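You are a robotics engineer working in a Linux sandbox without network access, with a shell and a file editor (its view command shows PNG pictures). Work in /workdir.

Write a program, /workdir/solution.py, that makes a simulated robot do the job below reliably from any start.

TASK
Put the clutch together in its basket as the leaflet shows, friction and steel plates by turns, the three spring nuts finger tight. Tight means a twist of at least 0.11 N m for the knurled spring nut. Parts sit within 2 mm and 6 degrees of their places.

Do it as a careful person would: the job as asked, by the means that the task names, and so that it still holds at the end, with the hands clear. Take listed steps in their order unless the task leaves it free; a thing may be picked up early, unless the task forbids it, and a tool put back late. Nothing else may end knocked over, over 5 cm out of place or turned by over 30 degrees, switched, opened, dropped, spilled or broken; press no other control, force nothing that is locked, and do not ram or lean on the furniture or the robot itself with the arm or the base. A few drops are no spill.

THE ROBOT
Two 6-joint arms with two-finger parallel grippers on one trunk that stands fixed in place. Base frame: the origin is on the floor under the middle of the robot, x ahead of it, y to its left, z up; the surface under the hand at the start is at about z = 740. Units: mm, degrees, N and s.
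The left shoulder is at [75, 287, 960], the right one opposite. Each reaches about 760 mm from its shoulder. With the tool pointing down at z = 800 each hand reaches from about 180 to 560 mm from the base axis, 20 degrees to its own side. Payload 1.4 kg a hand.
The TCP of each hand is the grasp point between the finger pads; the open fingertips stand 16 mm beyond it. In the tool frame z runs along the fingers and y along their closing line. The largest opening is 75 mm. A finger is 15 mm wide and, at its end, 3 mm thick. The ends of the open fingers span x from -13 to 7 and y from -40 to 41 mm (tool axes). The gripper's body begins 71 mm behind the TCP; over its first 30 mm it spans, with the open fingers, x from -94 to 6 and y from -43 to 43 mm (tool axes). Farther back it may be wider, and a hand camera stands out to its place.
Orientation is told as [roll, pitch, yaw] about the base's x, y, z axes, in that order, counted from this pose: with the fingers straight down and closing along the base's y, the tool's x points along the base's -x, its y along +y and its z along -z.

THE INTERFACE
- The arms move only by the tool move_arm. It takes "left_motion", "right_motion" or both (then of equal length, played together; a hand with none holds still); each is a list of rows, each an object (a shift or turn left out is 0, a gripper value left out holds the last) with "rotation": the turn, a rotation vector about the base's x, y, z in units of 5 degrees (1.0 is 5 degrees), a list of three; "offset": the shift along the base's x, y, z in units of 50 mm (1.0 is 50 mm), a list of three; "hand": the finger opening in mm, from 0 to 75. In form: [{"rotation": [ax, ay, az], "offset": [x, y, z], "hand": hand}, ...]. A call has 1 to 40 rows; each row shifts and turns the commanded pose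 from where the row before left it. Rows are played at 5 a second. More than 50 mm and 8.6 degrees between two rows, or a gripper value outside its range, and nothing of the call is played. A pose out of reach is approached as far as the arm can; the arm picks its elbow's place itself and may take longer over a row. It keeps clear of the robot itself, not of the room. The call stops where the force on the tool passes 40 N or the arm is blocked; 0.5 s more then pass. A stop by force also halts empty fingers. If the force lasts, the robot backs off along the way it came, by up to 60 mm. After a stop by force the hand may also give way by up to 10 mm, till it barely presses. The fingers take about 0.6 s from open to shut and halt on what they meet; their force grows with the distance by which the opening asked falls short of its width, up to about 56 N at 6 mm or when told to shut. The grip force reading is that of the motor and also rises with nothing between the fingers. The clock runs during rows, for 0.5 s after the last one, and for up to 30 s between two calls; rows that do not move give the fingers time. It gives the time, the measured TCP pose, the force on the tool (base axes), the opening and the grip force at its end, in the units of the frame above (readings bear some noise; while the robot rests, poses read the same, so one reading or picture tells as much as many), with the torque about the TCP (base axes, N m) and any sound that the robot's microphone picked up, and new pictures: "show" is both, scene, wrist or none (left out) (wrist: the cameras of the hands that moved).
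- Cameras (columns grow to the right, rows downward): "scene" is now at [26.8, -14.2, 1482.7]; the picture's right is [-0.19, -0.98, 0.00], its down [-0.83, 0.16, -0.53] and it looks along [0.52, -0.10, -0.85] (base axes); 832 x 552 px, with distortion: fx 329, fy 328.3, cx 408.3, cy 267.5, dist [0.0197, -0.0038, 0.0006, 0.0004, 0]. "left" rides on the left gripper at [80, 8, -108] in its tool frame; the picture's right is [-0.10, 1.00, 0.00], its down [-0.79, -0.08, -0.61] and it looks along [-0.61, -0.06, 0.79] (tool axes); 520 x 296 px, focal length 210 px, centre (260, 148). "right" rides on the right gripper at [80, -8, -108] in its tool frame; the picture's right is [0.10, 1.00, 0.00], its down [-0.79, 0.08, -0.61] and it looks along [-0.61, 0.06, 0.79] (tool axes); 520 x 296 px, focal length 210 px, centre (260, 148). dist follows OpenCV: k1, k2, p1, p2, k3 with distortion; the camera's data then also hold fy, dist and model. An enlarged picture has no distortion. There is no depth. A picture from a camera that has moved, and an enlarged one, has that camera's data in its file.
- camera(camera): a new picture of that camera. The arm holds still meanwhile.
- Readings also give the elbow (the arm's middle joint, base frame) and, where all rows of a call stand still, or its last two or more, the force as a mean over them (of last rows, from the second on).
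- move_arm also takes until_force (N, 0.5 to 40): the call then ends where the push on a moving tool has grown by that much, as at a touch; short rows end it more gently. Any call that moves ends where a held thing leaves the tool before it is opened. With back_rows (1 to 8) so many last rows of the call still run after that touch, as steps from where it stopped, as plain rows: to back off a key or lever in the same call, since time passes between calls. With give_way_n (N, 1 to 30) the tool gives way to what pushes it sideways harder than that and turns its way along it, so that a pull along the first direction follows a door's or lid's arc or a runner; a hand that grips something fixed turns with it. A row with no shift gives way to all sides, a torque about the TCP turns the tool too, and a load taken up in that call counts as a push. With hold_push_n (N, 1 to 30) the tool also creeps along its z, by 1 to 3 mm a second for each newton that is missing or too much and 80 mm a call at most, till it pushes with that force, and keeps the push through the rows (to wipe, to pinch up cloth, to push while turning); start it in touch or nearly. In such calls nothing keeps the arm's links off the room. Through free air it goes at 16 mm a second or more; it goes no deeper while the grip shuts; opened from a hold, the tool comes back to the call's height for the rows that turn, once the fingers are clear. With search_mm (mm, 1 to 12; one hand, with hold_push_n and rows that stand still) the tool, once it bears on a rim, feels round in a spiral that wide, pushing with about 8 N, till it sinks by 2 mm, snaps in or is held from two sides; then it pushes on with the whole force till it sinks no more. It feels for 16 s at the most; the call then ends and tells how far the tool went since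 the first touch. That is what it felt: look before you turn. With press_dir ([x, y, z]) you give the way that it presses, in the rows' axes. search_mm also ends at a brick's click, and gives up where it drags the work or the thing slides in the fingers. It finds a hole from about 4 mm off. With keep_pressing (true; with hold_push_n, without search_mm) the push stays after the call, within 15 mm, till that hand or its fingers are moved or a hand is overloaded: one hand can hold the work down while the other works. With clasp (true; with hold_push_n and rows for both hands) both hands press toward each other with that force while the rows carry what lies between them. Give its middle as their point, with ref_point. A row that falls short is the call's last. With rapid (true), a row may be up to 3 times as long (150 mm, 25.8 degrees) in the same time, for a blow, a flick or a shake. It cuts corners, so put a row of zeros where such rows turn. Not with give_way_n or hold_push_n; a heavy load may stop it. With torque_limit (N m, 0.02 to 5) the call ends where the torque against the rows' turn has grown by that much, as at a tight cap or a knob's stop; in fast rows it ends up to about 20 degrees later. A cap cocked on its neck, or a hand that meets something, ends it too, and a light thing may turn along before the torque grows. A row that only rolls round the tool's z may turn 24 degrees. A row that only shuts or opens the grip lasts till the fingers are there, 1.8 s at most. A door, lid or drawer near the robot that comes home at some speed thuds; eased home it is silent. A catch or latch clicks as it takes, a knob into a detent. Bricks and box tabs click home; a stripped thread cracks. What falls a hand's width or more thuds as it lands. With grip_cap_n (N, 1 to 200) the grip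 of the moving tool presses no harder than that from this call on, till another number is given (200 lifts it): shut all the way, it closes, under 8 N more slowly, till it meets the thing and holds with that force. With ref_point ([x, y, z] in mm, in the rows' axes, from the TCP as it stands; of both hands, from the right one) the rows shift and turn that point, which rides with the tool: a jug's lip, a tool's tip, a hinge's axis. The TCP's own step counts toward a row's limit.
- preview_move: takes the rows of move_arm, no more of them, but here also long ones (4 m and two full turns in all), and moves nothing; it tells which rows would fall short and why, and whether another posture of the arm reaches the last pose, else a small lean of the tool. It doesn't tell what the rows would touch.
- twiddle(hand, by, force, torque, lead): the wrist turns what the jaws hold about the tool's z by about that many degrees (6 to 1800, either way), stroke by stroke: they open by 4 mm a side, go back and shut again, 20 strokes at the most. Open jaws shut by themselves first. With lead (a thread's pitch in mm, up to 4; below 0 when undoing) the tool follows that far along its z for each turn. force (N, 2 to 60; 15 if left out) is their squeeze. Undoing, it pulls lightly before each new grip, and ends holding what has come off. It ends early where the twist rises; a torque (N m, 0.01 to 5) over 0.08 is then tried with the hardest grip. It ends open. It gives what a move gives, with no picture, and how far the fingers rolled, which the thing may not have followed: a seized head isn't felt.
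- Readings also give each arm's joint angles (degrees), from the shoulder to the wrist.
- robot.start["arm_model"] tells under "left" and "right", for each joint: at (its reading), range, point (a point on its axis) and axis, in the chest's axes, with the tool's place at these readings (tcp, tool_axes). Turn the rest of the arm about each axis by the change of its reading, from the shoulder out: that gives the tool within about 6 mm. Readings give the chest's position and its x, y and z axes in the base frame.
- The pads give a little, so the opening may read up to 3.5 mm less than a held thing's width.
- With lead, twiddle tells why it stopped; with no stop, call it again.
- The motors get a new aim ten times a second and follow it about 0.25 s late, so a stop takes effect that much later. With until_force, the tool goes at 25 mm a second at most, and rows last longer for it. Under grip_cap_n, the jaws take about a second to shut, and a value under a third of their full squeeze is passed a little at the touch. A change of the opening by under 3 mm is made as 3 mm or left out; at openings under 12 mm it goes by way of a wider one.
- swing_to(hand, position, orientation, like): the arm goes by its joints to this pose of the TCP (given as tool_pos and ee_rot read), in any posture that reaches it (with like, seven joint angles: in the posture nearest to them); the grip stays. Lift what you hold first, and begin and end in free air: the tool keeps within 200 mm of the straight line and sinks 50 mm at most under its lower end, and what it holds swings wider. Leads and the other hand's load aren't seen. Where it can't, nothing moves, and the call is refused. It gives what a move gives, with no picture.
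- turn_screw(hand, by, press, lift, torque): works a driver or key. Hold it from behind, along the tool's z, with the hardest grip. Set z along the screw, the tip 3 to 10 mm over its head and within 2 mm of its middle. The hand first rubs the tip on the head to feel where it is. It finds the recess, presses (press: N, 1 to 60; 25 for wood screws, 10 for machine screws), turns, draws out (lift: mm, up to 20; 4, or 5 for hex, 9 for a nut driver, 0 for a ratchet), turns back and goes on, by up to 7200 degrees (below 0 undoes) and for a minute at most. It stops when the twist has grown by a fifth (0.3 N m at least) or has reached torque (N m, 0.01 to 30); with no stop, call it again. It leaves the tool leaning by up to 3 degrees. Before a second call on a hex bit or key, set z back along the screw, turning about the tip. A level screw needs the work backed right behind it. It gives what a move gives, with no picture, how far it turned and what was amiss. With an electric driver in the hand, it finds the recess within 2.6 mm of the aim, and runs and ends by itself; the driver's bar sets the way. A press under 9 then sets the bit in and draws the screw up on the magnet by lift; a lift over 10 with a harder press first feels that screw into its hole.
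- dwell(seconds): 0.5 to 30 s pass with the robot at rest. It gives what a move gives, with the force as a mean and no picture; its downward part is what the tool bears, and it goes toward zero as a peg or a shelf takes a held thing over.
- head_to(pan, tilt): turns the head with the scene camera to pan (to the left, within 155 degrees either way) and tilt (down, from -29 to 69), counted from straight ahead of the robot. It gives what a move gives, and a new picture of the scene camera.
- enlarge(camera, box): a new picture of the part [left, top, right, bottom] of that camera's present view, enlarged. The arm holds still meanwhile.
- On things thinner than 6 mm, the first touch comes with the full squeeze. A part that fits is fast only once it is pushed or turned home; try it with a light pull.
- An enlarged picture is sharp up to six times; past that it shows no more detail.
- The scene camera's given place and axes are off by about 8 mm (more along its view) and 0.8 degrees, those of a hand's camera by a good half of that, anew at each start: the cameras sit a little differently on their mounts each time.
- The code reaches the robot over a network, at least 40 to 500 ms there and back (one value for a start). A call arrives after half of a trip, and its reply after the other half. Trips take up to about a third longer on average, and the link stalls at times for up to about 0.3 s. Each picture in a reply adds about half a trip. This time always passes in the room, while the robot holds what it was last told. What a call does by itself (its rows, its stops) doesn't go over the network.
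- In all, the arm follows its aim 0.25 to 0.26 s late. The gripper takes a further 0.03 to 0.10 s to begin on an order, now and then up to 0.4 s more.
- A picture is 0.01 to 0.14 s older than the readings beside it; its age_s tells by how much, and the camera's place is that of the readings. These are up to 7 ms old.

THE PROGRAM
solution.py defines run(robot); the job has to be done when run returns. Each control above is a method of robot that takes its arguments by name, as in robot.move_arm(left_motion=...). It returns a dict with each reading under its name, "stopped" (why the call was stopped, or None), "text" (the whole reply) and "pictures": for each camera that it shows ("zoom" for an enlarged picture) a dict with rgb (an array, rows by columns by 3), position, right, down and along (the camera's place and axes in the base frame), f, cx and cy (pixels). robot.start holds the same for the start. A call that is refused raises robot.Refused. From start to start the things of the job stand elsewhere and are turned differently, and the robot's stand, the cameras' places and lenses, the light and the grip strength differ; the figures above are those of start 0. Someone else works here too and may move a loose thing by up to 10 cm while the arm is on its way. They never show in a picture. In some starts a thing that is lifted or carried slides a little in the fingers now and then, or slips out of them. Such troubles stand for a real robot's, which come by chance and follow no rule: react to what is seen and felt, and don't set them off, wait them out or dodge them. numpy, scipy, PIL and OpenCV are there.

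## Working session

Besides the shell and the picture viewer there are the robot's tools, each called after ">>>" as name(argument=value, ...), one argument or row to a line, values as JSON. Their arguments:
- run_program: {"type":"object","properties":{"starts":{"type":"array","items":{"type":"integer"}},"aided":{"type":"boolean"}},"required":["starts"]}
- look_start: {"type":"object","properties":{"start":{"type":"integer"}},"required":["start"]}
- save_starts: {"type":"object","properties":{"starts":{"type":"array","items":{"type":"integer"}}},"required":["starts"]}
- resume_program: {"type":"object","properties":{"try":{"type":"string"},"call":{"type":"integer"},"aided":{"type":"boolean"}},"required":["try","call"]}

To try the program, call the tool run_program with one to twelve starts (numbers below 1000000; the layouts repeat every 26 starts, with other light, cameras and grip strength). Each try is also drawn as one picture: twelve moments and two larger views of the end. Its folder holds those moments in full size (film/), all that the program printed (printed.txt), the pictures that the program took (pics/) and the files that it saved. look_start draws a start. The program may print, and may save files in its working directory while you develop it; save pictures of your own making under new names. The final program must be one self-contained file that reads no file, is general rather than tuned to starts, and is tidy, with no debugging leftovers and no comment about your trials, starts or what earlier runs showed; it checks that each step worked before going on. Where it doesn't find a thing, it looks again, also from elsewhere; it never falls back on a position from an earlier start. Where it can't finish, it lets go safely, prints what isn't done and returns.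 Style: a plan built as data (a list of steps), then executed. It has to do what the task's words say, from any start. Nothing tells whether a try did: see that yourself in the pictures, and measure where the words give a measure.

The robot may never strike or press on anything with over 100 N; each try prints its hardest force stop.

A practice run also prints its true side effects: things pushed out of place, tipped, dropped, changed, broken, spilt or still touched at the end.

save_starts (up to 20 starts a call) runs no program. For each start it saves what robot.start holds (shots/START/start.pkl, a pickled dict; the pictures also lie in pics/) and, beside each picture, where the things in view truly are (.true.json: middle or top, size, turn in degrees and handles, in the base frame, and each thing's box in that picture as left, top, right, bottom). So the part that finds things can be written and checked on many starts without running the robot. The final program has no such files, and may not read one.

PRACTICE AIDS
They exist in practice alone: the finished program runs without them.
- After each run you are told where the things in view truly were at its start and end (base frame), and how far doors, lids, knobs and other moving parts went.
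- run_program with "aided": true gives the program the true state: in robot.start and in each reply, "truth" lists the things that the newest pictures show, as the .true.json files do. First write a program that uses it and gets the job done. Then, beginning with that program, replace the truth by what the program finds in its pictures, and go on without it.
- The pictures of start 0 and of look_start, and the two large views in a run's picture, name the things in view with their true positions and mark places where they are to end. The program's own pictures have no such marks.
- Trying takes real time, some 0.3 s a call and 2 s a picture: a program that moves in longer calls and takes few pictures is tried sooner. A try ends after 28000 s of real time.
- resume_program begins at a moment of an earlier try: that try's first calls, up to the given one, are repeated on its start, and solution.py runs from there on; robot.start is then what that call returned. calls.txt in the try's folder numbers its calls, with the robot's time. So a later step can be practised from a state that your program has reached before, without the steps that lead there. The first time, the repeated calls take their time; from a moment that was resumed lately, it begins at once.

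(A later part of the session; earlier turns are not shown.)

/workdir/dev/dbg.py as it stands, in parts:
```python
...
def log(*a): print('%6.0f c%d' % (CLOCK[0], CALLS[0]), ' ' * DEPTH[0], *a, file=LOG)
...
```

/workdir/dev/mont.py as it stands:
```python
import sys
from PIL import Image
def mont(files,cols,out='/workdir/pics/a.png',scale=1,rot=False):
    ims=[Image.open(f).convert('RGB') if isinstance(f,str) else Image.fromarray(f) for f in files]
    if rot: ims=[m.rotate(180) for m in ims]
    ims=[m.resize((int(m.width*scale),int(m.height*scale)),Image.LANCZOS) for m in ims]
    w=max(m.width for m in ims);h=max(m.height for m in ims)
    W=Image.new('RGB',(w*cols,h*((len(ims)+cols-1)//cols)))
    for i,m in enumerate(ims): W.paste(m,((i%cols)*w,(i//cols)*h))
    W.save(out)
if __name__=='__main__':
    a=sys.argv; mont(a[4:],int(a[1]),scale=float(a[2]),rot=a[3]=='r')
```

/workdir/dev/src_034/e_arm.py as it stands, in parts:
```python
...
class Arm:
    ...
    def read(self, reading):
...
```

View /workdir/pics/a.png

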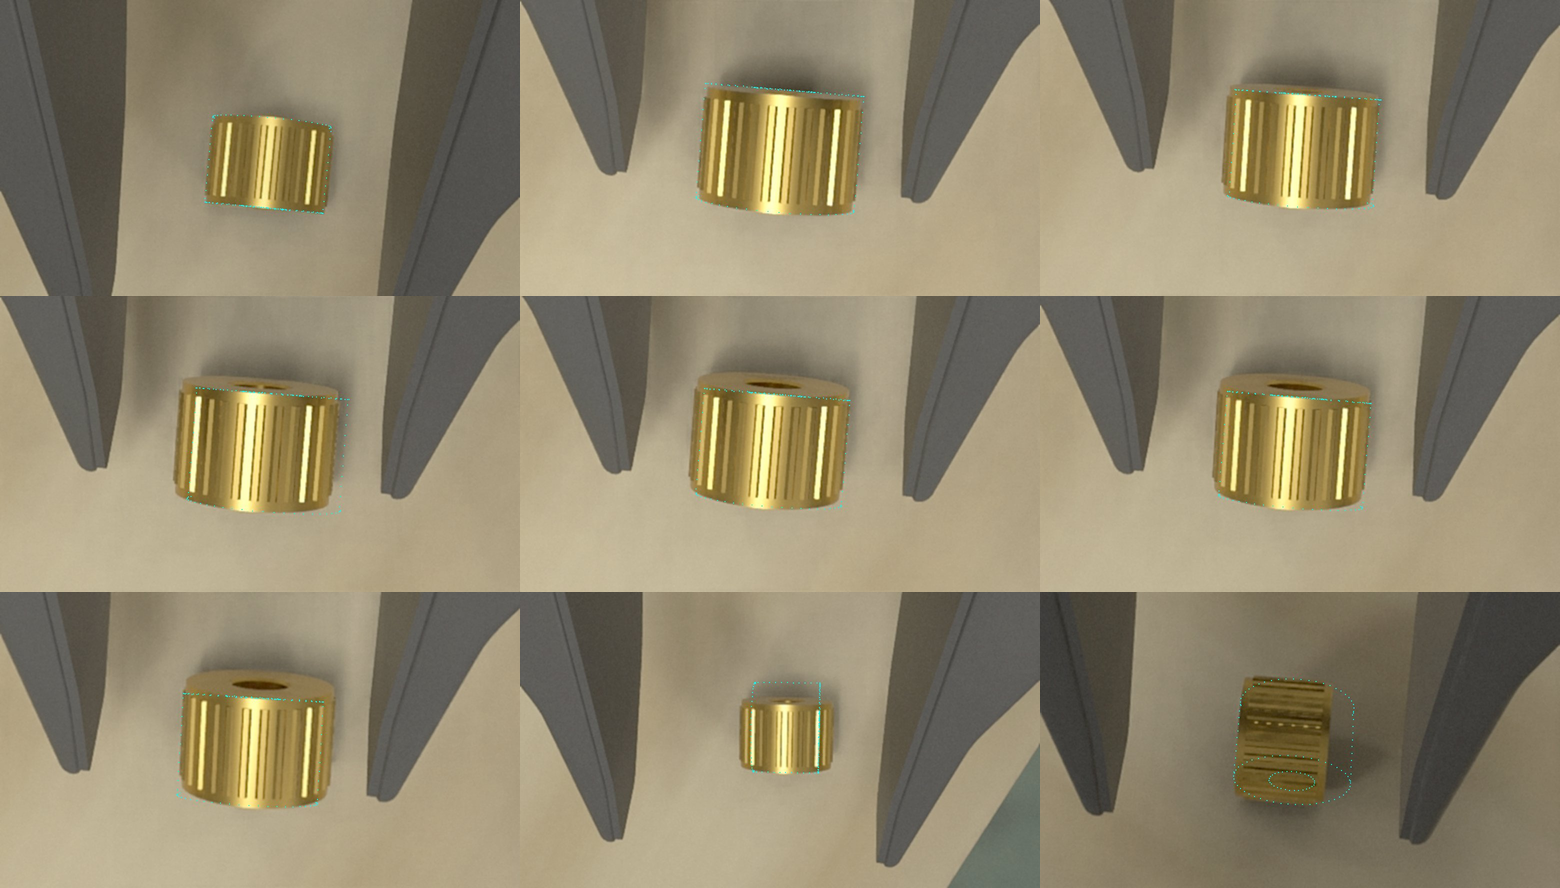

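```bash
cd /workdir && python - <<'E'
from PIL import Image
a=Image.open('runs/034_start35/f359.jpg');print(a.size)
ims=[Image.open(f'runs/034_start35/f{n}.jpg').crop((300,110,760,470)).resize((805,630),Image.LANCZOS) for n in (353,355)]
o=Image.new('RGB',(1610,630))
for i,m in enumerate(ims): o.paste(m,(805*i,0))
o.save('pics/a.png')
E
sed -n 1,160p src/b_shapes.py
```

```text
(1040, 592)

# ------------------------------------------------------------------------------------------------------------ shapes

class Round:
    """An upright cylinder; with cut, a round hole."""

    def __init__(self, r, z0, z1, at=(0, 0, 0), cut=False):
        self.r, self.z0, self.z1, self.at, self.cut = r, z0, z1, np.array(at, float), cut

    def covers(self, x, y):
        return (x - self.at[0]) ** 2 + (y - self.at[1]) ** 2 < self.r ** 2

    def edges(self):
        n = int(20 + 3.2 * self.r)
        a = (np.arange(n) + 0.37) * 2 * math.pi / n
        out, along = np.c_[np.cos(a), np.sin(a), 0 * a], np.c_[-np.sin(a), np.cos(a), 0 * a]
        return [(self.at + self.r * out + z * UP, along) for z in (self.z0, self.z1)]


class Toothed(Round):
    """A round piece that hides things, but has no outline that can be fitted."""

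    def edges(self):
        return []


class Bar:
    """A box that runs outward at an angle; with cut, a slot."""

    def __init__(self, angle, r0, r1, width, z0, z1, cut=False, aside=0.0):
        self.u, self.v, self.aside = polar(1, angle), polar(1, angle + 90), aside
        self.r0, self.r1, self.half, self.z0, self.z1, self.cut = r0, r1, width / 2, z0, z1, cut

    def covers(self, x, y):
        u, v = x * self.u[0] + y * self.u[1], x * self.v[0] + y * self.v[1]
        return (u > self.r0) & (u < self.r1) & (np.abs(v - self.aside) < self.half)

    def edges(self):
        c = [r * self.u + (self.aside + side * self.half) * self.v
             for r, side in ((self.r0, -1), (self.r1, -1), (self.r1, 1), (self.r0, 1))]
        level = [line(c[i] + z * UP, c[i - 1] + z * UP) for i in range(4) for z in (self.z0, self.z1)]
        return level + [line(p + self.z0 * UP, p + self.z1 * UP) for p in c]


def line(a, b):
    """Points along a straight edge, with its direction at each."""
    n = int(1 + norm(b - a) / (1.2 if norm(b - a) < 30 else 2.5))
    return a + np.outer((np.arange(n) + 0.5) / n, b - a), np.tile(unit(b - a), (n, 1))


def jambs(angle, r, width, z0, z1):
    """The two upright edges where a slot cuts a round wall."""
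    feet = [polar(math.sqrt(r * r - width * width / 4), angle) + polar(s * width / 2, angle + 90) for s in (-1, 1)]
    return [line(p + z0 * UP, p + z1 * UP) for p in feet]


class Shape:
    """A part built of solids and cuts, standing on z = 0: its edges, and what it hides.

    Its vagueness is how far even a good fit may be off: across the line of sight, along it, and in turn."""
    CELL, MARGINS = 0.25, (0.5, 1.5, 3.0, 6.0)
    VAGUENESS = (0.06, 0.25, 0.15)

    def __init__(self, solids, more_edges=()):
        self.solids = solids
        points, along = (np.vstack(a) for a in zip(*[e for s in solids for e in s.edges()], *more_edges))
        across = unit(np.cross(along, np.where(np.abs(along[:, 2:]) > 0.5, [1.0, 0, 0], UP)))
        a = (np.arange(12)[:, None] + 0.5) * math.pi / 6
        around = across[:, None] * np.cos(a) + np.cross(along, across)[:, None] * np.sin(a)
        full = self.inside(points[:, None] + 0.2 * around)
        real = np.isin(full.sum(1), (2, 3, 4, 8, 9, 10))
        self.edges = points[real], along[real], unit((around * ~full[..., None]).sum(1))[real]
        self.size = np.abs(points[real, :2]).max() + 1 + self.MARGINS[-1]
        self.height = points[real, 2].max()
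        grid = np.arange(-self.size, self.size, self.CELL) + self.CELL / 2
        x, y = np.meshgrid(grid, grid, indexing='ij')
        self.low, self.high = np.full(x.shape, 1e3, 'f4'), np.full(x.shape, -1e3, 'f4')
        for s in solids:
            m = s.covers(x, y)
            if s.cut:
                self.high[m] = np.minimum(self.high[m], s.z0)
            else:
                self.high[m], self.low[m] = np.maximum(self.high[m], s.z1), np.minimum(self.low[m], s.z0)
        self.high[self.high <= self.low] = -1e3
        discs = [cv2.getStructuringElement(cv2.MORPH_ELLIPSE, (int(2 * m / self.CELL) + 1,) * 2) for m in self.MARGINS]
        self.roofs = np.array([cv2.dilate(self.high, disc) + m for disc, m in zip(discs, self.MARGINS)])

    def cell(self, c):
        return np.clip(((c + self.size) / self.CELL).astype(int), 0, len(self.low) - 1)

    def clearance(self, points):
        """The widest of the margins by which all these points can come down past the shape; 0 for none."""
        free = (points[:, 2] > self.roofs[:, self.cell(points[:, 0]), self.cell(points[:, 1])]).all(1)
        return max(np.array(self.MARGINS)[free], default=0.0)

    def inside(self, points):
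        full = np.zeros(points.shape[:-1], bool)
        for s in self.solids:
            m = s.covers(points[..., 0], points[..., 1]) & (points[..., 2] > s.z0) & (points[..., 2] < s.z1)
            full = full & ~m if s.cut else full | m
        return full

    def outline(self, eye):
        """Edge points with their directions and open sides, the flanks of round pieces as seen from eye included."""
        points, outward = [np.zeros((0, 3))], [np.zeros((0, 3))]
        for s in self.solids:
            if type(s) is Round and not s.cut and s.z1 - s.z0 > 2.5:
                d = (eye - s.at)[:2]
                for side in (-1, 1):
                    out = polar(1, bearing(d) + side * math.acos(min(1, s.r / norm(d))) / DEG)
                    points.append(line(s.at + s.r * out + s.z0 * UP, s.at + s.r * out + s.z1 * UP)[0])
                    outward.append(0 * points[-1] + out)
        points, outward = np.vstack(points), np.vstack(outward)
        real = self.inside(points - 0.2 * outward) & ~self.inside(points + 0.2 * outward)
        return [np.vstack([a, b[real]]) for a, b in zip(self.edges, (points, 0 * points + UP, outward))]

    def hides(self, points, eye):
        """Which of the points the shape hides from eye, both in its own frame."""
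        box = [-self.size, -self.size, -0.1], [self.size, self.size, self.height]
        hidden, k, (x, y, z) = march(points, eye, box, 0.9)
        i, j = self.cell(x), self.cell(y)
        hidden[k] = ((z > self.low[i, j]) & (z < self.high[i, j])).any(1)
        return hidden


class Coil(Shape):
    """A spring. Its outline is that of the wire, which is wound closer at both ends; other things it hides as a tube."""
    VAGUENESS = (0.1, 0.7, 0.5)
    RADIUS, WIRE, TURNS, RISES = 6.3, 1.15, (0, 1, 5, 6), (1.2, 2.4, 17.6, 18.8)

    def outline(self, eye):
        t = np.linspace(0, self.TURNS[-1], 500)
        core = np.c_[self.RADIUS * np.cos(2 * math.pi * t), self.RADIUS * np.sin(2 * math.pi * t), np.interp(t, self.TURNS, self.RISES)]
        along, sight, edges = unit(np.gradient(core, axis=0)), unit(eye - core), []
        for side in (-1, 1):
            points = core + side * self.WIRE * unit(np.cross(along, sight))
            shown = np.cumsum(norm(np.cross(np.gradient(points, axis=0), sight), axis=1))
            k = np.flatnonzero(np.diff(shown // 0.7))
            edges.append((points[k], along[k]))
        points, along = (np.vstack(a) for a in zip(*edges))
        hidden, k, (x, y, z) = march(points, eye, ([-8, -8, -1], [8, 8, self.height + 1]), 0.7)
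        phase = np.arctan2(y, x) / (2 * math.pi) % 1
        turn = np.clip(np.round(np.interp(z, self.RISES, self.TURNS) - phase), 0, self.TURNS[-1] - 1) + phase
        hidden[k] = (np.hypot(np.hypot(x, y) - self.RADIUS, z - np.interp(turn, self.TURNS, self.RISES)) < 0.9 * self.WIRE).any(1)
        return points[~hidden], along[~hidden], 0 * points[~hidden]


class Patch(Shape):
    """A spring that is sought from afar, of which only the silhouette is fitted."""
    VAGUENESS = (0.4, 20.0, 4.0)

    def outline(self, eye):
        r, low, high = Coil.RADIUS - 0.1, Coil.WIRE + 0.5, self.height - Coil.WIRE
        points, along = Round(r, 0, 0).edges()[0]
        normal = unit(np.cross(along, eye - UP * self.height / 2))
        normal *= np.sign((normal * points).sum(1, keepdims=True))
        edges = [(points + UP * np.where(normal[:, 2:] > 0, high, low) + Coil.WIRE * normal, along)]
        edges += [line(*[polar(r + Coil.WIRE, bearing(eye) + side, z) for z in (low, high)]) for side in (-90, 90)]
        points, along = (np.vstack(a) for a in zip(*edges))
        return points, along, 0 * points
```

View /workdir/pics/a.png

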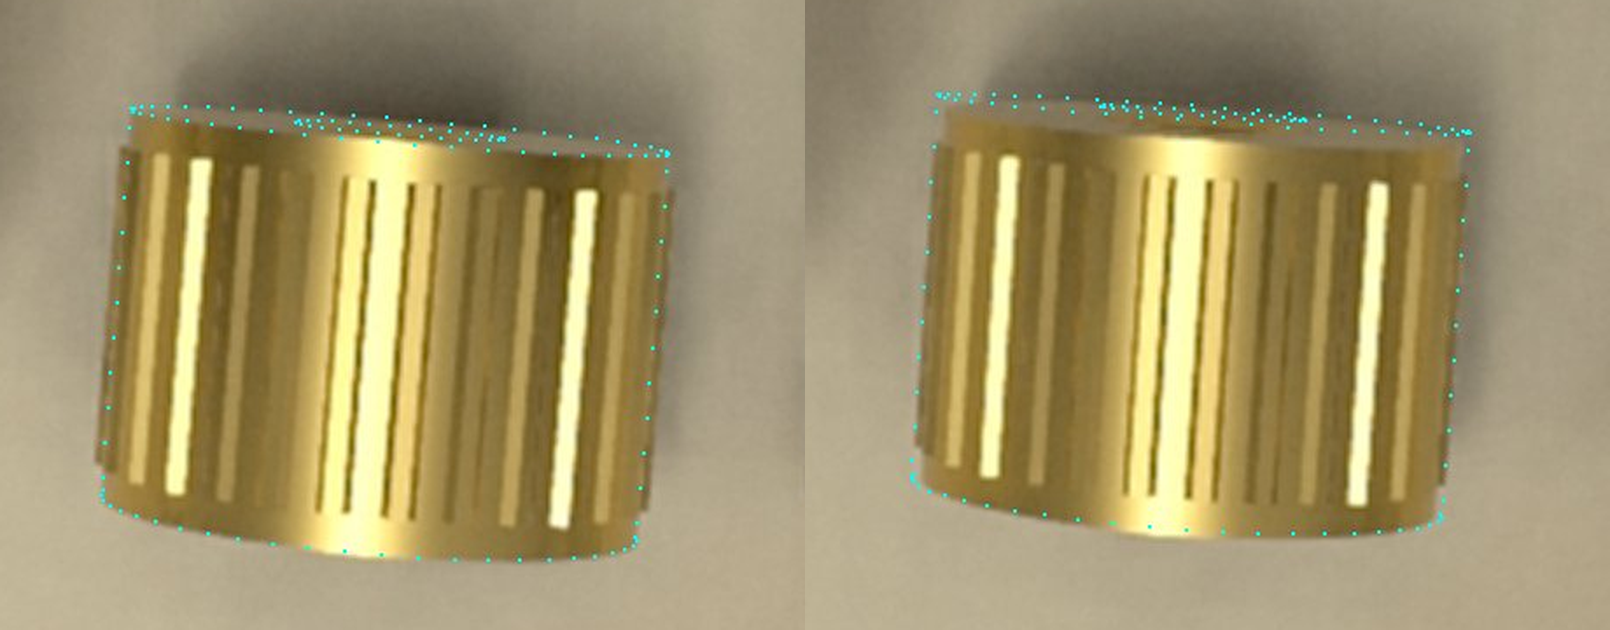

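```bash
cd /workdir && L=runs/034_start36/log.txt; grep -B22 -m1 'does not get to where' $L | cut -c1-170; echo; grep -B8 -m1 'basket is not seen' $L | cut -c1-170; echo; grep -B70 -m1 'spring does not go in' $L | grep -v ' fit ' | cut -c1-170;  echo; grep -B14 -m1 'spring is not seen where' $L | cut -c1-170
```

```text
    50 c49    best of 1 nut 0.68 (421.4 -226.4 745.7 | 0.0 lean 0.0) 0.0s
    50 c49    fit 23 z 1.0 0.0s nut 0.63 n127 [ 0.4 -3.5  2.  -0.  -0.  -0. ]
    50 c49   STOCK pressure plate(473.6 -454.7 745.7 | 38.1 lean 0.1) 0.61
    50 c49   STOCK steel plate(642.2 -259.2 754.7 | 0.1 lean 0.1) 0.61
    50 c49   STOCK steel plate(642.2 -409.5 754.7 | 0.1 lean 0.1) 0.60
    50 c49   STOCK hub(641.9 51.9 745.8 | 0.3 lean 0.2) 0.60
    50 c49   STOCK friction plate(476.4 51.6 754.6 | 0.1 lean 0.2) 0.56
    50 c49   STOCK friction plate(476.1 202.2 754.6 | 0.1 lean 0.1) 0.60
    50 c49   STOCK friction plate(642.1 202.5 754.6 | 0.1 lean 0.1) 0.59
    50 c49   STOCK spring(539.0 -277.5 745.7 | 0.0 lean 0.0) 0.86
    50 c49   STOCK spring(546.1 -202.2 745.7 | 0.0 lean 0.0) 0.89
    50 c49   STOCK spring(551.1 -327.6 745.7 | 0.0 lean 0.0) 0.80
    50 c49   STOCK nut(395.0 -306.8 741.8 | -0.0 lean 0.0) 0.64
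    50 c49   STOCK nut(504.4 -145.0 745.7 | 0.0 lean 0.0) 0.65
    50 c49   STOCK nut(421.2 -226.3 745.7 | 0.0 lean 0.0) 0.63
    50 c49  take Move(4.1 hub(641.9 51.9 745.8 | 0.3 lean 0.2) right tilt 54 open 60 gc 2.1)
    98 c52   fit 24 z 0.9 0.1s hub 0.52 n268 [ 0.4  1.3  1.3  0.4 -0.1  0.1]
    99 c54   fit 25 z 3.2 0.2s hub 0.15 n255 [ 5.   1.8  1.7 -0.4  0.3  0.6]
    99 c54   fit 26 z 3.5 0.2s hub 0.46 n292 [  7.6   6.5 -11.4  -0.4   0.4   0.2]
   103 c59   fit 27 z 3.4 0.1s hub 0.45 n247 [ 2.4  2.8 -2.1 -0.1  0.1  0.2]
   107 c64   fit 28 z 2.7 0.1s hub 0.47 n292 [ 0.5  1.6 -2.4 -0.   0.   0. ]
   111 c68   aligned fingers [ 3.6  2.3  7.4  0.1  1.8 -0.3]
   111 c68   !! take Mishap the right hand does not get to where it should

   441 c303   grip (0,) 19.2 54.1
   442 c305   fit 152 z 0.1 0.1s steel plate 0.56 n252 [-0.   0.1  0.   0.  -0.   0. ]
   442 c305  take -> True
   442 c305  set_in right grip [. .]
   447 c308   fit 153 z 2.2 0.0s steel plate 0.19 n252 [-0.1  0.1  0.2 -0.2  0.1  0.6]
   447 c308   fit 154 z 0.6 0.1s steel plate 0.58 n253 [-0.1  1.4 -0.4 -2.   0.3  1.6]
   447 c309   fit 155 z 3.4 0.1s basket 0.15 n195 [-3.7  1.2  4.  -0.7 -0.  -0.6] hub 0.16 n201 [-3.3  1.2  3.6 -0.8 -0.  -0.7]
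   447 c309   fit 156 z 2.1 0.3s basket 0.14 n195 [-2.6  1.2  5.3  0.   0.5 -0.1] hub 0.19 n193 [-2.7  1.2  5.3  0.   0.5 -0.1]
   447 c309   !! set_in Mishap the basket is not seen where it was

  1148 c818   aligned fingers [ 0.3 -0.1 -1.8  0.1  0.  -0.1]
  1152 c822   aligned fingers [-0.5  0.  -0.8 -0.2  0.3  0.1]
  1154 c823   grip (0,) 14.3 53.3
  1156 c825  take -> True
  1156 c825  set_in right grip [. . .]
  1171 c844   aligned spring [-0.8  0.4  1.1 -0.5  0.1 -0.2]
  1171 c844   feel [  0.8  -0.6 -15.2   0.5  -0.1   0.2] (1.0, 1.5, 0.0)
  1178 c847   feel [-11.8  -5.9  -0.9  -0.3   1.4  -0.1] (1.0, 1.5, 0.0)
  1187 c850   feel [-15.7  -6.9  -3.8  -0.6   2.9  -0.2] (1.0, 1.5, 0.0)
  1194 c853   feel [-19.6  -7.9  -6.3  -1.    3.9  -0.4] (1.0, 1.5, 0.0)
  1202 c856   worked False [ 8.9  1.5 10.   1.3 -4.9  0. ] in hand [-1.1 -0.  -0.3 -0.1 -0.4  0.1]
  1208 c866   aligned spring [ 0.1 -0.  -1.7  0.1  0.  -0.3]
  1208 c866   feel [ -0.1   0.  -12.3  -0.1  -0.    0.3] (1.0, 1.5, 0.0)
  1216 c869   feel [-11.7  -3.9  -2.9  -0.5   2.3  -0.9] (1.0, 1.5, 0.0)
  1223 c872   feel [-15.6  -4.8  -5.4  -0.7   3.2   0.6] (1.0, 1.5, 0.0)
  1230 c875   feel [-19.2  -5.6  -8.8  -0.8   4.2  -0.5] (1.0, 1.5, 0.0)
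  1238 c878   worked False [-3.6 -1.6  3.2  0.5 -2.3  0.2] in hand [-1.1 -0.  -0.3 -0.1 -0.7  0.1]
  1248 c894   aligned spring [ 0.4  0.5 -1.7 -0.2 -0.9  0. ]
  1248 c894   feel [  0.   -0.6 -12.2   0.2   0.9  -0. ] (1.0, 1.5, 0.0)
  1256 c897   feel [ -8.6  -5.  -11.9  -0.9   2.   -0.6] (1.0, 1.5, 0.0)
  1263 c900   feel [-10.1  -5.5 -12.   -0.7   1.8   0.2] (1.0, 1.5, 0.0)
  1270 c903   feel [ -9.   -5.4 -11.9  -0.7   2.   -0.5] (1.0, 1.5, 0.0)
  1278 c906   worked False [-3.7 -1.5  3.1  0.3 -0.7 -0.1] in hand [-1.1 -0.  -0.3 -0.1 -0.7  0.2]
  1279 c907   !! set_in Mishap the spring does not go in

  1299 c922    fit 438 z 1.0 0.1s nut 0.66 n128 [-0.7 -3.4  2.   0.   0.   0. ]
  1299 c923    best of 13 nut 0.69 (419.7 -226.0 749.2 | 0.0 lean 0.0) 1.1s
  1299 c923    best of 1 nut 0.69 (419.7 -226.0 749.2 | 0.0 lean 0.0) 0.0s
  1299 c923    fit 439 z 1.0 0.0s nut 0.64 n127 [ 1.  -3.3  1.9 -0.  -0.  -0. ]
  1299 c923   STOCK spring(444.0 -314.4 749.2 | 0.0 lean 0.0) 0.83
  1299 c923   STOCK nut(393.3 -306.5 745.3 | -0.0 lean 0.0) 0.64
  1299 c923   STOCK nut(503.0 -144.8 749.2 | 0.0 lean 0.0) 0.66
  1299 c923   STOCK nut(419.6 -226.0 749.2 | 0.0 lean 0.0) 0.64
  1299 c923  take Move(1.4 spring(444.0 -314.4 749.2 | 0.0 lean 0.0) right tilt 41 open 27 gc 0.6)
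  1308 c926   fit 440 z 2.0 0.9s spring 0.59 n348 [-0.8  2.1 -1.6 -0.7  1.  -0.3]
  1308 c926   fit 441 z 0.9 0.9s spring 0.59 n353 [-0.8  2.1 -1.6 -0.7  0.1 -0.1]
  1312 c928   fit 442 z 2.2 1.4s spring 0.03 n366 [-1.4 -1.8 -0.5 -0.1 -2.5  0.5]
  1312 c928   fit 443 z 4.4 1.6s spring 0.04 n331 [-16.8   3.9  -6.1  -1.4  10.   -2.2]
  1312 c928   aligned fingers [-0.9 -1.   0.4 -0.3 -0.  -0.5]
  1312 c928   !! take Mishap the spring is not seen where it was
```

```bash
cd /workdir && L=runs/034_start36; awk '$2>="c826" && $2<="c856" && length($2)==4' $L/log.txt | cut -c1-170; awk '$1>=826 && $1<=856' $L/res.txt | cut -c1-190
```

```text
  1160 c828   fit 393 z 0.8 0.2s spring 0.53 n292 [ 0.   0.  -0.  -1.1 15.8 -3.4]
  1160 c829   fit 394 z 2.8 0.1s basket 0.57 n149 [-3.1 -1.1  0.8  0.2 -0.3 -0.1] hub 0.43 n51 [-3.1 -1.1  1.   0.2 -0.2  0.1]
  1163 c831   fit 395 z 0.9 0.2s spring 0.47 n295 [ 0.   0.  -0.2 -1.1 13.9 -3. ]
  1163 c832   fit 396 z 1.0 0.1s basket 0.55 n204 [-0.2 -0.6 -0.2 -0.   0.1  0.1] hub 0.41 n30 [-0.3 -0.5 -0.2 -0.   0.2  0.1]
  1167 c837   fit 397 z 0.7 0.2s spring 0.48 n295 [ 0.   0.  -0.1 -0.9 11.9 -2.6]
  1167 c838   fit 398 z 1.2 0.1s basket 0.56 n194 [ 0.5  0.5  0.6 -0.   0.   0.1] hub 0.46 n34 [0.5 0.5 0.6 0.  0.1 0. ]
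  1171 c843   fit 399 z 0.7 0.2s spring 0.48 n297 [ 0.   0.  -0.1 -0.8 12.2 -2.7]
  1171 c844   fit 400 z 1.2 0.1s basket 0.55 n207 [ 0.7 -0.6  0.   0.   0.1  0.1] hub 0.51 n31 [ 0.7 -0.6  0.   0.   0.1  0. ]
  1171 c844   aligned spring [-0.8  0.4  1.1 -0.5  0.1 -0.2]
  1171 c844   feel [  0.8  -0.6 -15.2   0.5  -0.1   0.2] (1.0, 1.5, 0.0)
  1178 c846   fit 401 z 1.0 0.2s spring 0.40 n250 [ 0.   0.  -0.2 -0.6 11.8 -2.7]
  1178 c846   fit 402 z 0.4 1.4s spring 0.42 n252 [ 0.  -0.  -0.2 -0.3 12.3 -2.7]
  1178 c847   fit 403 z 1.0 0.1s basket 0.55 n209 [-1.4  0.3 -0.4  0.  -0.3 -0.1] hub 0.49 n30 [-1.2  0.3 -0.4  0.  -0.1 -0.2]
  1178 c847   feel [-11.8  -5.9  -0.9  -0.3   1.4  -0.1] (1.0, 1.5, 0.0)
  1187 c849   fit 404 z 0.6 0.2s spring 0.48 n252 [-0.   0.  -0.1 -0.5  9.5 -2.2]
  1187 c850   fit 405 z 0.7 0.1s basket 0.56 n201 [-0.1 -0.9 -0.7  0.1 -0.   0.1] hub 0.52 n30 [-0.1 -0.8 -0.6  0.1  0.   0. ]
  1187 c850   feel [-15.7  -6.9  -3.8  -0.6   2.9  -0.2] (1.0, 1.5, 0.0)
  1194 c852   fit 406 z 0.7 0.2s spring 0.50 n268 [-0.   0.   0.1 -0.7 11.7 -2.5]
  1194 c853   fit 407 z 0.7 0.1s basket 0.56 n193 [ 0.2 -0.8 -0.3  0.2 -0.  -0.1] hub 0.52 n28 [ 0.3 -0.8 -0.2  0.2  0.1 -0.1]
  1194 c853   feel [-19.6  -7.9  -6.3  -1.    3.9  -0.4] (1.0, 1.5, 0.0)
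  1202 c855   fit 408 z 0.6 0.2s spring 0.49 n290 [ 0.   0.   0.  -0.8  8.3 -1.8]
  1202 c856   fit 409 z 1.0 0.1s basket 0.54 n198 [ 1.5  0.4  0.1  0.   0.2 -0. ] hub 0.46 n37 [ 1.5  0.3  0.1 -0.   0.1 -0. ]
  1202 c856   worked False [ 8.9  1.5 10.   1.3 -4.9  0. ] in hand [-1.1 -0.  -0.3 -0.1 -0.4  0.1]
826 r 8 15.22 45.85 67.12 30.87 79.11 -8.49 -0.03 0.07 0.74 0.06 -0.14 0.17 4.62 10.68 -38.78 28.41 -7.2 -7.83 0.05 -0.08 -0.17 -0.03 -0.09 0.08 65.55 8.38
830 r 6 15.24 49.11 67.94 27.18 78.85 -9.08 -0.08 -1.18 0.21 -0.12 0.45 0.53 -0.01 3.13 0.97 -3.8 -0.33 -0.52 0.08 0.16 -0.41 0.08 -0.19 -0.07 67.08 1.54
833 r 1 15.34 49.21 67.68 28.39 78.97 -9.69 0.02 -0.08 0.19 -0.02 -0.64 0.13 0.1 0.1 -0.26 1.21 0.11 -0.61 0.08 0.2 -0.44 0.23 -0.12 -0.11 67.49 1.23
834 r 1 15.31 49.25 67.57 28.31 79.59 -9.2 -0.11 -0.14 0.35 0.7 -0.38 -0.21 -0.02 0.04 -0.1 -0.08 0.62 0.49 0.08 0.2 -0.44 0.05 -0.03 -0.02 67.23 1.01
835 r 1 15.31 49.18 67.48 28.33 79.42 -9.51 -0.09 -0.26 0.36 0.09 -0.11 0.18 -0.01 -0.07 -0.1 0.01 -0.17 -0.32 0.08 0.2 -0.44 -0.04 -0.05 -0.05 67.12 0.49
836 r 1 15.32 49.21 67.33 28.41 79.48 -9.01 -0.07 -0.15 0.3 0.15 0.11 -0.12 0.01 0.03 -0.15 0.08 0.05 0.5 0.08 0.2 -0.44 -0.04 -0.05 0.01 67.03 0.62
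839 r 1 15.34 49.16 67.1 28.37 79.04 -9.37 -0.06 -0.23 0.23 0.03 0.48 0.43 0.02 -0.05 -0.22 -0.04 -0.44 -0.36 0.08 0.2 -0.44 -0.04 -0.05 -0.05 66.87 0.92
840 r 1 15.43 49.38 67.13 27.99 79.18 -9.28 0.01 -1.29 0.48 -0.3 0.18 0.16 0.09 0.21 0.03 -0.37 0.14 0.09 0.08 0.2 -0.44 -0.04 -0.03 -0.07 66.65 1.5
841 r 1 15.52 49.43 67.01 28.16 79.79 -9.29 0.0 -0.18 0.33 -0.75 -0.22 0.05 0.09 0.06 -0.12 0.17 0.62 -0.02 0.08 0.26 -0.44 -0.04 -0.03 -0.07 66.68 0.92
842 r 1 15.58 49.4 67.14 28.7 79.63 -9.32 -0.02 -0.27 0.58 -0.48 -0.06 0.04 0.06 -0.03 0.13 0.54 -0.16 -0.03 0.08 0.26 -0.44 0.07 -0.1 -0.07 66.56 1.02
845 r 30 15.32 51.15 68.06 24.18 79.15 -9.47 -0.05 1.03 -1.1 -1.49 -0.2 -0.29 -0.26 1.75 0.92 -4.52 -0.48 -0.15 0.08 0.26 -0.44 0.05 -0.1 -0.07 67.35 2.05
848 r 30 15.18 49.54 71.14 21.22 79.06 -9.7 -0.0 0.81 -0.36 -3.32 -0.37 -0.35 -0.14 -1.62 3.07 -2.96 -0.08 -0.23 0.08 0.26 -0.44 0.05 -0.1 -0.07 68.48 2.15
851 r 30 15.15 48.52 73.11 19.27 78.92 -9.9 0.06 0.97 -0.66 -4.24 -0.42 -0.53 -0.03 -1.01 1.98 -1.95 -0.14 -0.19 0.08 0.26 -0.44 0.05 -0.1 -0.07 71.42 2.14
854 r 30 15.15 47.43 74.84 17.69 79.0 -9.83 0.02 0.92 -0.9 -4.99 -0.49 -0.41 0.01 -1.09 1.73 -1.58 0.08 0.07 0.08 0.26 -0.44 0.05 -0.1 -0.07 73.4 2.14
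```

```bash
cd /workdir && grep -E 'c89[3-7] ' runs/034_start36/log.txt | cut -c1-120; python dev/mont.py 3 0.5 6 runs/034_start36/f{399,400,401,403,406,407}.jpg
```

```text
  1248 c893   fit 426 z 0.8 0.2s spring 0.48 n297 [ 0.   0.   0.  -1.1 13.  -3. ]
  1248 c894   fit 427 z 0.5 0.1s basket 0.55 n210 [-0.2 -0.1 -0.2 -0.  -0.   0.1] hub 0.53 n26 [-0.2 -0.1 -0.2  0.  -0. 
  1248 c894   aligned spring [ 0.4  0.5 -1.7 -0.2 -0.9  0. ]
  1248 c894   feel [  0.   -0.6 -12.2   0.2   0.9  -0. ] (1.0, 1.5, 0.0)
  1256 c896   fit 428 z 0.7 0.2s spring 0.47 n298 [ 0.  -0.   0.  -0.7 12.2 -2.8]
  1256 c897   fit 429 z 0.8 0.1s basket 0.55 n189 [-0.3 -0.4 -0.1  0.1 -0.1 -0.2] hub 0.49 n41 [-0.1 -0.4 -0.   0.1 -0.2
  1256 c897   feel [ -8.6  -5.  -11.9  -0.9   2.   -0.6] (1.0, 1.5, 0.0)
```

View /workdir/pics/a.png

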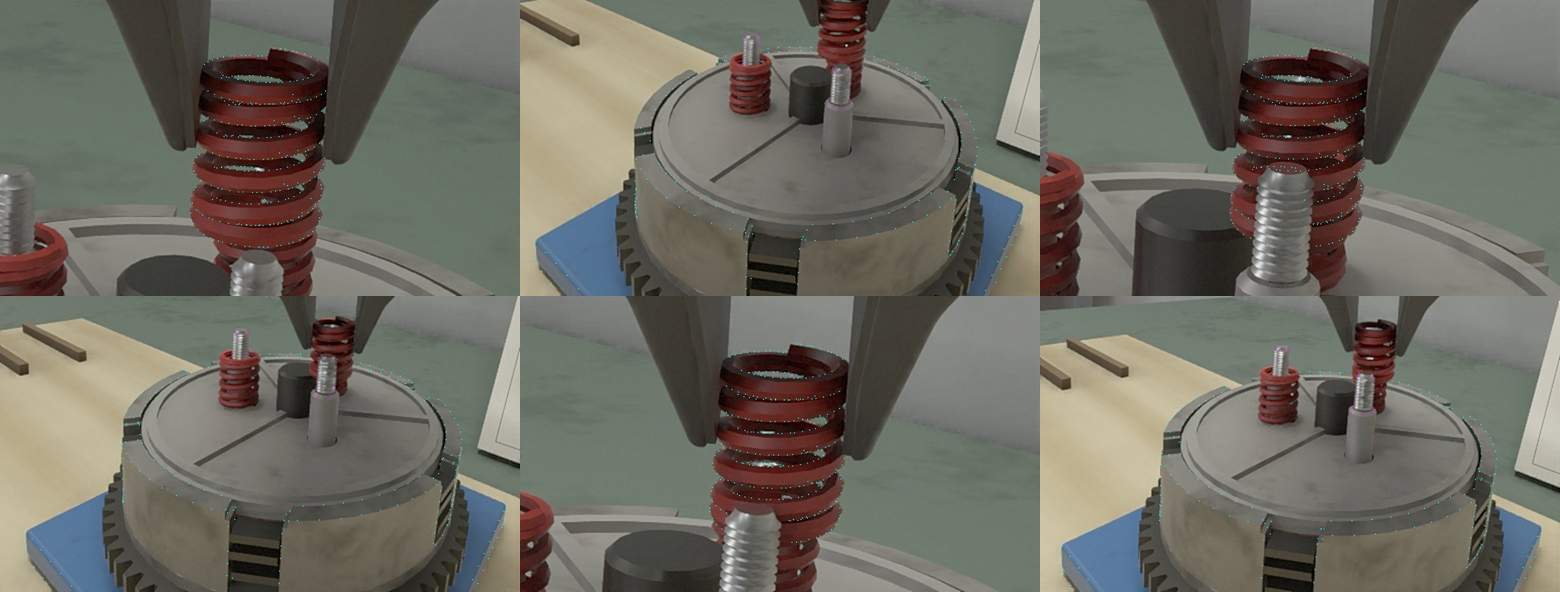

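```bash
cd /workdir && cat > dev/v4.py <<'E'
import glob,re,sys,numpy as np
for kind,key in (('spring','===== put on spring'),('nut','===== screw')):
    out=[];n=[]
    for r in sorted(sum([glob.glob(f'/workdir/runs/{a}_start*') for a in sys.argv[1:]],[])):
        row=[]
        for seg in open(r+'/log.txt').read().split(key)[1:]:
            seg=seg.split('=====')[0]
            w=re.findall(r'worked (\w+) \[(.*?)\] in hand \[(.*?)\]',seg)
            if not w: continue
            v=np.array(w[-1][1].split(),float); h=np.array(w[-1][2].split(),float)
            nf=len(re.findall(r'feel .*\(1\.[02], ',seg))
            out.append([v[0],v[1],v[2],h[0],h[2]]); n.append(nf)
            row.append('%.1f/%.1f(%d,%d)'%(v[0],v[1],nf,sum(x[0]=='False' for x in w)))
        print(kind,r[-11:],*row)
    out=np.array(out);print(kind,out.mean(0).round(2),out.std(0).round(2),np.bincount(n))
E
python dev/v4.py 032 034
```

```text
spring 032_start10 0.3/0.6(2,0) -2.0/-0.2(2,0) -1.4/-0.5(1,0)
spring 032_start11 -1.6/1.0(2,0) -1.2/-0.1(2,0) -1.8/-0.8(1,0)
spring 032_start12 -1.2/1.1(2,0) -2.0/1.4(2,0) -0.7/0.2(1,0)
spring 032_start26 -1.7/-1.3(4,0) -1.9/-0.6(1,0) -1.1/0.3(2,0)
spring 032_start27 -1.3/-0.7(1,0) -1.7/1.0(2,0) -2.0/-0.9(1,0)
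spring 032_start28 -1.5/1.4(1,0) -1.7/1.6(5,1) -2.0/-0.6(2,0)
spring 032_start29 -1.5/-1.4(2,0) -0.5/-0.1(2,0) -1.4/-0.5(2,0)
spring 032_start30 -1.9/-1.6(1,0) -1.6/-1.3(1,0) -1.9/-0.8(1,0)
spring 032_start32 -2.1/-1.3(1,0) -1.9/-1.5(2,1) -1.9/-0.5(1,0)
spring /032_start7 -0.6/1.1(2,0) -1.5/0.7(2,0) -1.7/-0.7(1,0)
spring /032_start8 -1.7/1.0(1,0) -1.8/-1.3(1,0) -1.9/-0.7(1,0)
spring /032_start9 -1.3/-1.1(1,0) -2.1/-0.8(2,0) -1.8/-1.4(7,3)
spring 034_start33 -1.5/1.5(1,0) -0.5/1.9(2,0) -1.8/-1.1(1,0)
spring 034_start34 -1.8/1.3(2,0) -1.0/0.8(2,0) -1.7/-0.8(1,0)
spring 034_start35 -1.6/-0.8(2,0) -2.1/-0.7(5,0) -1.7/-1.2(1,0)
spring 034_start36 -1.6/-1.0(1,0) -1.4/-1.1(5,0) -2.2/-0.6(13,3)
spring 034_start37 -1.1/1.0(1,0) -1.6/0.8(1,0) -1.1/-1.4(2,0)
spring 034_start38 -0.5/0.4(1,0) -1.5/1.2(2,0) -0.8/0.6(2,0)
spring 034_start52 -1.3/-1.8(1,0) -2.0/-0.4(1,0) -1.5/1.4(2,0)
spring 034_start53 -1.1/0.5(1,0) -1.6/0.9(1,0) -1.7/-0.7(1,0)
spring 034_start54 -1.4/1.1(1,0) -1.3/0.6(2,0) -1.3/-1.4(1,0)
spring 034_start55 -1.6/-0.7(1,0) -0.9/-0.4(2,0) -2.6/-0.4(2,0)
spring 034_start56 -1.9/-1.1(1,0) -1.9/-1.2(1,0) -2.4/-0.8(1,0)
spring 034_start57 -1.6/1.0(1,0) -1.4/1.0(2,0) -1.9/-1.4(2,0)
spring [-1.53 -0.17 -2.73 -0.21  0.38] [0.48 1.   2.46 0.75 0.85] [ 0 37 29  0  1  3  0  1  0  0  0  0  0  1]
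nut 032_start10 0.3/0.4(1,0) -0.4/-0.3(1,0) 0.1/0.7(2,0)
nut 032_start11 -0.1/0.2(1,0) -0.4/0.4(1,0) -0.3/0.0(1,0)
nut 032_start12 0.5/-0.4(1,0) -0.4/0.3(1,0) -0.5/0.0(1,0)
nut 032_start26 -0.5/-0.4(1,0) -0.2/0.2(1,0) -0.4/0.1(1,0)
nut 032_start27 -0.1/0.5(1,0) -1.6/0.7(1,0) -0.8/-0.7(1,0)
nut 032_start28 0.1/0.8(1,0) -0.0/1.4(1,0) 0.1/0.2(1,0)
nut 032_start29 0.3/0.3(1,0) -0.1/0.0(1,0) -0.3/0.2(1,0)
nut 032_start30 0.1/0.2(1,0) 0.3/0.3(1,0) -0.4/0.0(1,0)
nut 032_start32 0.1/0.2(1,0) -0.6/0.0(1,0) -0.5/0.1(1,0)
nut /032_start7 -0.1/0.2(1,0) -0.6/0.5(1,0) -0.7/0.3(1,0)
nut /032_start8 0.1/0.3(1,0) -0.6/0.5(1,0) -1.2/0.5(1,0)
nut /032_start9 0.5/0.0(1,0) -1.2/0.8(1,0)
nut 034_start33 -0.1/0.1(1,0) -0.9/0.8(2,0) -0.7/0.3(1,0)
nut 034_start34 -0.1/0.2(1,0) -0.8/0.5(1,0) -0.8/0.1(1,0)
nut 034_start35 0.4/0.2(2,0) 0.3/0.1(1,0) -0.4/-0.0(1,0)
nut 034_start36 0.2/0.4(1,0) -0.3/0.1(1,0) -0.0/0.5(1,0)
nut 034_start37 0.1/0.1(1,0) -1.0/0.4(1,0) -0.4/0.0(1,0)
nut 034_start38 0.4/-0.4(1,0) -0.4/0.6(1,0) -0.6/0.4(5,1)
nut 034_start52 -0.0/0.0(1,0) -0.1/0.2(1,0) 0.4/-0.0(1,0)
nut 034_start53 -0.4/0.6(1,0) -0.4/0.2(1,0) -0.8/-0.3(1,0)
nut 034_start54 0.1/0.0(1,0) -0.6/0.0(1,0) -1.0/-0.7(1,0)
nut 034_start55 0.1/0.1(1,0) -0.1/0.1(1,0) -0.1/-0.0(1,0)
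nut 034_start56 0.2/0.2(1,0) 0.1/0.2(1,0) -0.5/0.3(1,0)
nut 034_start57 0.2/0.3(1,0) -0.6/0.2(1,0) -0.6/0.2(1,0)
nut [-0.26  0.2   0.01 -0.1  -0.27] [0.44 0.34 0.14 0.81 0.86] [ 0 67  3  0  0  1]
```

```bash
cd /workdir && L=runs/034_start36; awk '/===== put in steel plate 2/,/===== put in friction plate 3/' $L/log.txt | grep -v -E 'STOCK|best of' | cut -c1-160 | awk 'NR<16 || (NR>36 && NR<60)';  awk '$1>=50 && $1<=68' $L/res.txt | cut -c1-190; awk '/===== put in the hub/,/===== put in friction plate 1/' $L/log.txt | grep -E 'hub' | cut -c1-160 | tail -22 | head -16
```

```text
   421 c289  ===== put in steel plate 2
   421 c289  take Move(4.8 steel plate(641.6 -259.1 756.0 | 0.1 lean 0.1) right tilt 46 open 30 gc 1.1)
   434 c294   fit 147 z 0.7 0.1s steel plate 0.69 n289 [-0.3  0.3 -0.7 -0.   0.1  0. ]
   436 c296   fit 148 z 0.6 0.1s steel plate 0.70 n269 [-0.5  0.   0.1 -0.1  0.  -0.1]
   437 c298   fit 149 z 0.9 0.0s steel plate 0.70 n275 [-0.4  0.3 -0.1 -0.  -0.   0.1]
   437 c298   aligned fingers [ 0.2  0.5  1.4  0.4 -0.2  0.4]
   438 c300   fit 150 z 0.8 0.0s steel plate 0.66 n264 [ 0.2 -0.4 -0.4  0.   0.1  0. ]
   439 c302   fit 151 z 0.4 0.1s steel plate 0.66 n255 [-0.2  0.   0.2  0.   0.   0. ]
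   439 c302   aligned fingers [-1.  -0.   0.7  0.   0.2 -0.2]
   441 c303   grip (0,) 19.2 54.1
   442 c305   fit 152 z 0.1 0.1s steel plate 0.56 n252 [-0.   0.1  0.   0.  -0.   0. ]
   442 c305  take -> True
   442 c305  set_in right grip [. .]
   447 c308   fit 153 z 2.2 0.0s steel plate 0.19 n252 [-0.1  0.1  0.2 -0.2  0.1  0.6]
   447 c308   fit 154 z 0.6 0.1s steel plate 0.58 n253 [-0.1  1.4 -0.4 -2.   0.3  1.6]
   499 c337   fit 167 z 0.4 0.1s steel plate 0.70 n275 [-0.1 -0.3  0.  -0.   0.1  0. ]
   503 c342   fit 168 z 0.7 0.0s steel plate 0.71 n275 [ 0.  -0.  -0.4 -0.   0.1 -0.1]
   503 c342   aligned fingers [-0.4  0.7  1.6  0.7  0.2  0.5]
   504 c344   fit 169 z 0.5 0.0s steel plate 0.65 n261 [ 0.1  0.1 -0.4  0.   0.1  0. ]
   508 c349   fit 170 z 0.7 0.0s steel plate 0.66 n255 [-0.3  0.3  0.3 -0.1 -0.   0. ]
   508 c349   aligned fingers [-0.7  0.5  0.7 -0.1  0.2 -0. ]
   510 c350   grip (0,) 19.2 53.9
   511 c352   fit 171 z 0.1 0.1s steel plate 0.56 n252 [ 0.   0.1  0.   0.  -0.1  0.1]
   511 c352  take -> True
   511 c352  set_in right grip [. .]
   516 c355   fit 172 z 1.3 0.0s steel plate 0.16 n252 [-0.1  0.1 -0.2 -0.2  0.1  0.2]
   516 c355   fit 173 z 2.1 0.1s steel plate 0.54 n254 [-0.1  1.6 -0.4 -1.8 -4.   2.4]
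   516 c356   fit 174 z 2.6 0.1s basket 0.14 n199 [-2.6  0.7  3.1 -0.4 -0.7 -0.1] hub 0.17 n200 [-2.6  0.6  2.7 -0.5 -0.7 -0.1]
   516 c356   fit 175 z 6.5 0.3s basket 0.43 n209 [18.7 10.8  2.7 -0.7  1.   0.3] hub 0.55 n137 [18.4 10.7  2.2 -0.8  1.   0.3]
   519 c358   fit 176 z 0.6 0.0s steel plate 0.56 n238 [-0.   0.1 -0.1 -0.   0.   0.1]
   519 c359   fit 177 z 4.6 0.1s basket 0.59 n180 [ 1.   2.7  2.4  0.   0.1 -0.6] hub 0.51 n134 [ 1.3  2.7  2.4 -0.1  0.1 -0.4]
   521 c362   fit 178 z 0.4 0.0s steel plate 0.54 n230 [-0.  -0.  -0.1  0.   0.  -0. ]
   521 c363   fit 179 z 2.9 0.1s basket 0.60 n160 [ 1.3  1.3  0.6 -0.1  0.2 -0.2] hub 0.47 n96 [ 1.4  1.3  0.6 -0.2  0.2 -0.1]
   522 c365   fit 180 z 0.5 0.0s steel plate 0.57 n233 [-0.   0.  -0.1 -0.   0.2 -0. ]
   522 c366   fit 181 z 1.0 0.1s basket 0.61 n161 [ 0.2  0.   0.   0.  -0.  -0.1] hub 0.48 n101 [ 0.2  0.   0.1 -0.  -0.  -0.1]
   522 c366   aligned steel plate [ 0.6  0.   0.5  0.1 -0.5  0. ]
   522 c366   feel [-1.5  0.6 -5.9 -2.1 -3.2 -0.1] (1.2, 1.8, 1.5)
   530 c368   fit 182 z 2.4 0.0s steel plate 0.56 n183 [-0.   0.3 -0.1 -0.   0.3  0.4]
50 r 23 38.48 63.17 48.9 24.5 118.43 27.36 -0.03 -1.18 0.1 0.01 -0.36 -0.04 67.05 65.76 -43.22 -55.71 28.91 23.42 -0.1 -0.01 -0.07 0.17 -0.13 -0.05 44.62 4.47
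53 r 4 36.74 77.03 31.13 28.66 118.0 26.76 0.04 -0.87 0.18 -0.18 0.39 0.37 -1.72 13.64 -17.59 4.02 -0.35 -0.63 -0.02 -0.0 -0.13 0.22 0.11 0.07 30.96 6.09
55 r 1 38.18 76.84 28.41 33.06 119.18 28.27 -0.36 -0.17 -0.32 0.01 -0.65 -0.18 1.44 -0.19 -2.72 4.39 1.18 1.5 0.01 -0.02 -0.05 0.07 0.06 0.04 28.73 4.38
56 r 1 37.98 76.88 30.3 31.3 118.41 27.83 -0.27 0.07 0.26 -0.12 -0.04 0.29 -0.19 0.04 1.89 -1.76 -0.76 -0.44 0.08 -0.02 0.15 -0.09 0.13 -0.02 30.04 1.64
57 r 1 37.88 77.03 30.8 30.93 118.45 27.56 -0.18 0.17 1.14 -0.47 -0.17 0.56 -0.1 0.14 0.49 -0.36 0.04 -0.27 0.08 -0.02 -0.05 0.1 0.21 -0.01 29.65 0.83
58 r 1 37.86 76.79 31.23 30.6 118.44 27.88 -0.1 -0.21 2.46 -1.92 -0.22 -0.47 -0.02 -0.23 0.44 -0.33 -0.01 0.33 0.08 -0.02 -0.29 0.1 0.21 -0.07 28.77 2.03
60 r 1 37.87 77.01 29.7 32.52 117.74 28.37 -0.08 0.24 1.6 -1.32 0.48 -0.27 0.0 0.21 -1.53 1.92 -0.71 0.48 0.08 -0.02 -0.53 0.34 0.21 -0.02 28.1 3.24
61 r 1 37.87 76.71 28.14 32.77 117.85 28.33 -0.08 -0.27 0.26 -0.23 0.01 0.0 0.0 -0.3 -1.56 0.25 0.12 -0.04 0.08 -0.02 -0.73 0.48 0.11 -0.04 27.88 1.82
62 r 1 37.92 76.67 29.41 33.36 117.66 28.3 -0.03 -0.02 0.32 0.1 0.29 0.01 0.05 -0.04 1.28 0.59 -0.19 -0.03 0.08 -0.02 -0.49 0.48 0.11 -0.04 29.09 0.95
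63 r 1 38.05 76.73 27.6 33.34 117.69 27.82 0.05 0.08 -1.26 1.0 -0.07 0.31 0.13 0.06 -1.81 -0.02 0.04 -0.48 0.08 -0.02 -0.56 0.48 0.1 -0.04 28.85 1.02
65 r 1 38.01 76.96 28.82 33.03 117.66 28.4 -0.12 0.25 0.06 -0.56 -0.13 -0.39 -0.04 0.23 1.22 -0.32 -0.03 0.58 0.08 -0.02 -0.56 0.24 0.1 -0.01 28.75 1.15
66 r 1 38.07 76.77 28.52 33.38 117.66 27.84 -0.03 -0.16 0.23 0.11 -0.11 0.19 0.05 -0.18 -0.29 0.35 -0.0 -0.56 0.08 -0.02 -0.52 0.24 0.1 0.0 28.29 0.75
67 r 1 38.06 77.24 27.19 35.02 117.67 28.59 -0.09 0.49 -0.81 0.19 -0.09 -0.46 -0.01 0.46 -1.33 1.65 0.01 0.75 0.08 -0.02 -0.52 0.24 0.1 0.05 28.0 1.46
68 r 1 38.0 77.04 27.4 33.48 117.7 28.04 -0.14 -0.17 -0.54 0.16 -0.08 0.11 -0.06 -0.19 0.2 -1.54 0.03 -0.56 0.08 -0.02 -0.52 0.0 0.1 0.07 27.94 1.7
   120 c79    best of 2 hub 0.16 (471.8 195.4 744.8 | 6.6 lean 0.0) 0.6s
   120 c80    best of 2 hub 0.22 (828.0 -549.0 735.8 | 0.6 lean 0.1) 0.5s
   120 c81    best of 2 hub 0.19 (638.4 206.0 744.5 | 8.0 lean 0.1) 0.5s
   120 c87   STOCK hub(641.6 52.0 744.9 | 0.3 lean 0.2) 0.59
   120 c87  take Move(4.8 hub(641.6 52.0 744.9 | 0.3 lean 0.2) right tilt 54 open 60 gc 2.1)
   161 c90   fit 42 z 1.6 0.1s hub 0.53 n266 [-1.5 -2.   0.3  0.3 -0.1 -0.2]
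   163 c92   fit 43 z 4.3 0.2s hub 0.18 n304 [ 4.9  2.8 -0.9 -0.4 -0.2  0.3]
   163 c92   fit 44 z 2.8 0.2s hub 0.46 n300 [ 6.3  5.8 -8.  -0.5  0.3  0.2]
   167 c97   fit 45 z 1.6 0.1s hub 0.46 n300 [ 0.8  1.2 -0.7  0.   0.   0.1]
   169 c100   fit 46 z 0.8 0.1s hub 0.45 n291 [-0.3 -0.3 -0.6  0.   0.  -0.1]
   171 c102   fit 47 z 0.5 0.1s hub 0.46 n222 [ 0.2 -0.1 -0.1  0.2  0.   0.1]
   175 c105   fit 48 z 0.5 0.1s hub 0.48 n210 [ 0.3 -0.4  0.1 -0.   0.4 -0.1]
   179 c108   fit 49 z 0.1 0.0s hub 0.47 n211 [-0. -0. -0.  0.  0.  0.]
   181 c111   fit 51 z 0.3 0.0s hub 0.49 n211 [-0. -0. -0.  0.  0. -0.]
   183 c115   fit 53 z 0.2 0.0s hub 0.49 n210 [-0. -0. -0.  0.  0.  0.]
   183 c116   aligned hub [-1.1 -0.1  1.  -0.   0.2  0.2]
```

```bash
cd /workdir && python dev/mont.py 3 0.5 6 runs/034_start36/f{024,025,026,028,155,156}.jpg
```

```text
(no output)
```

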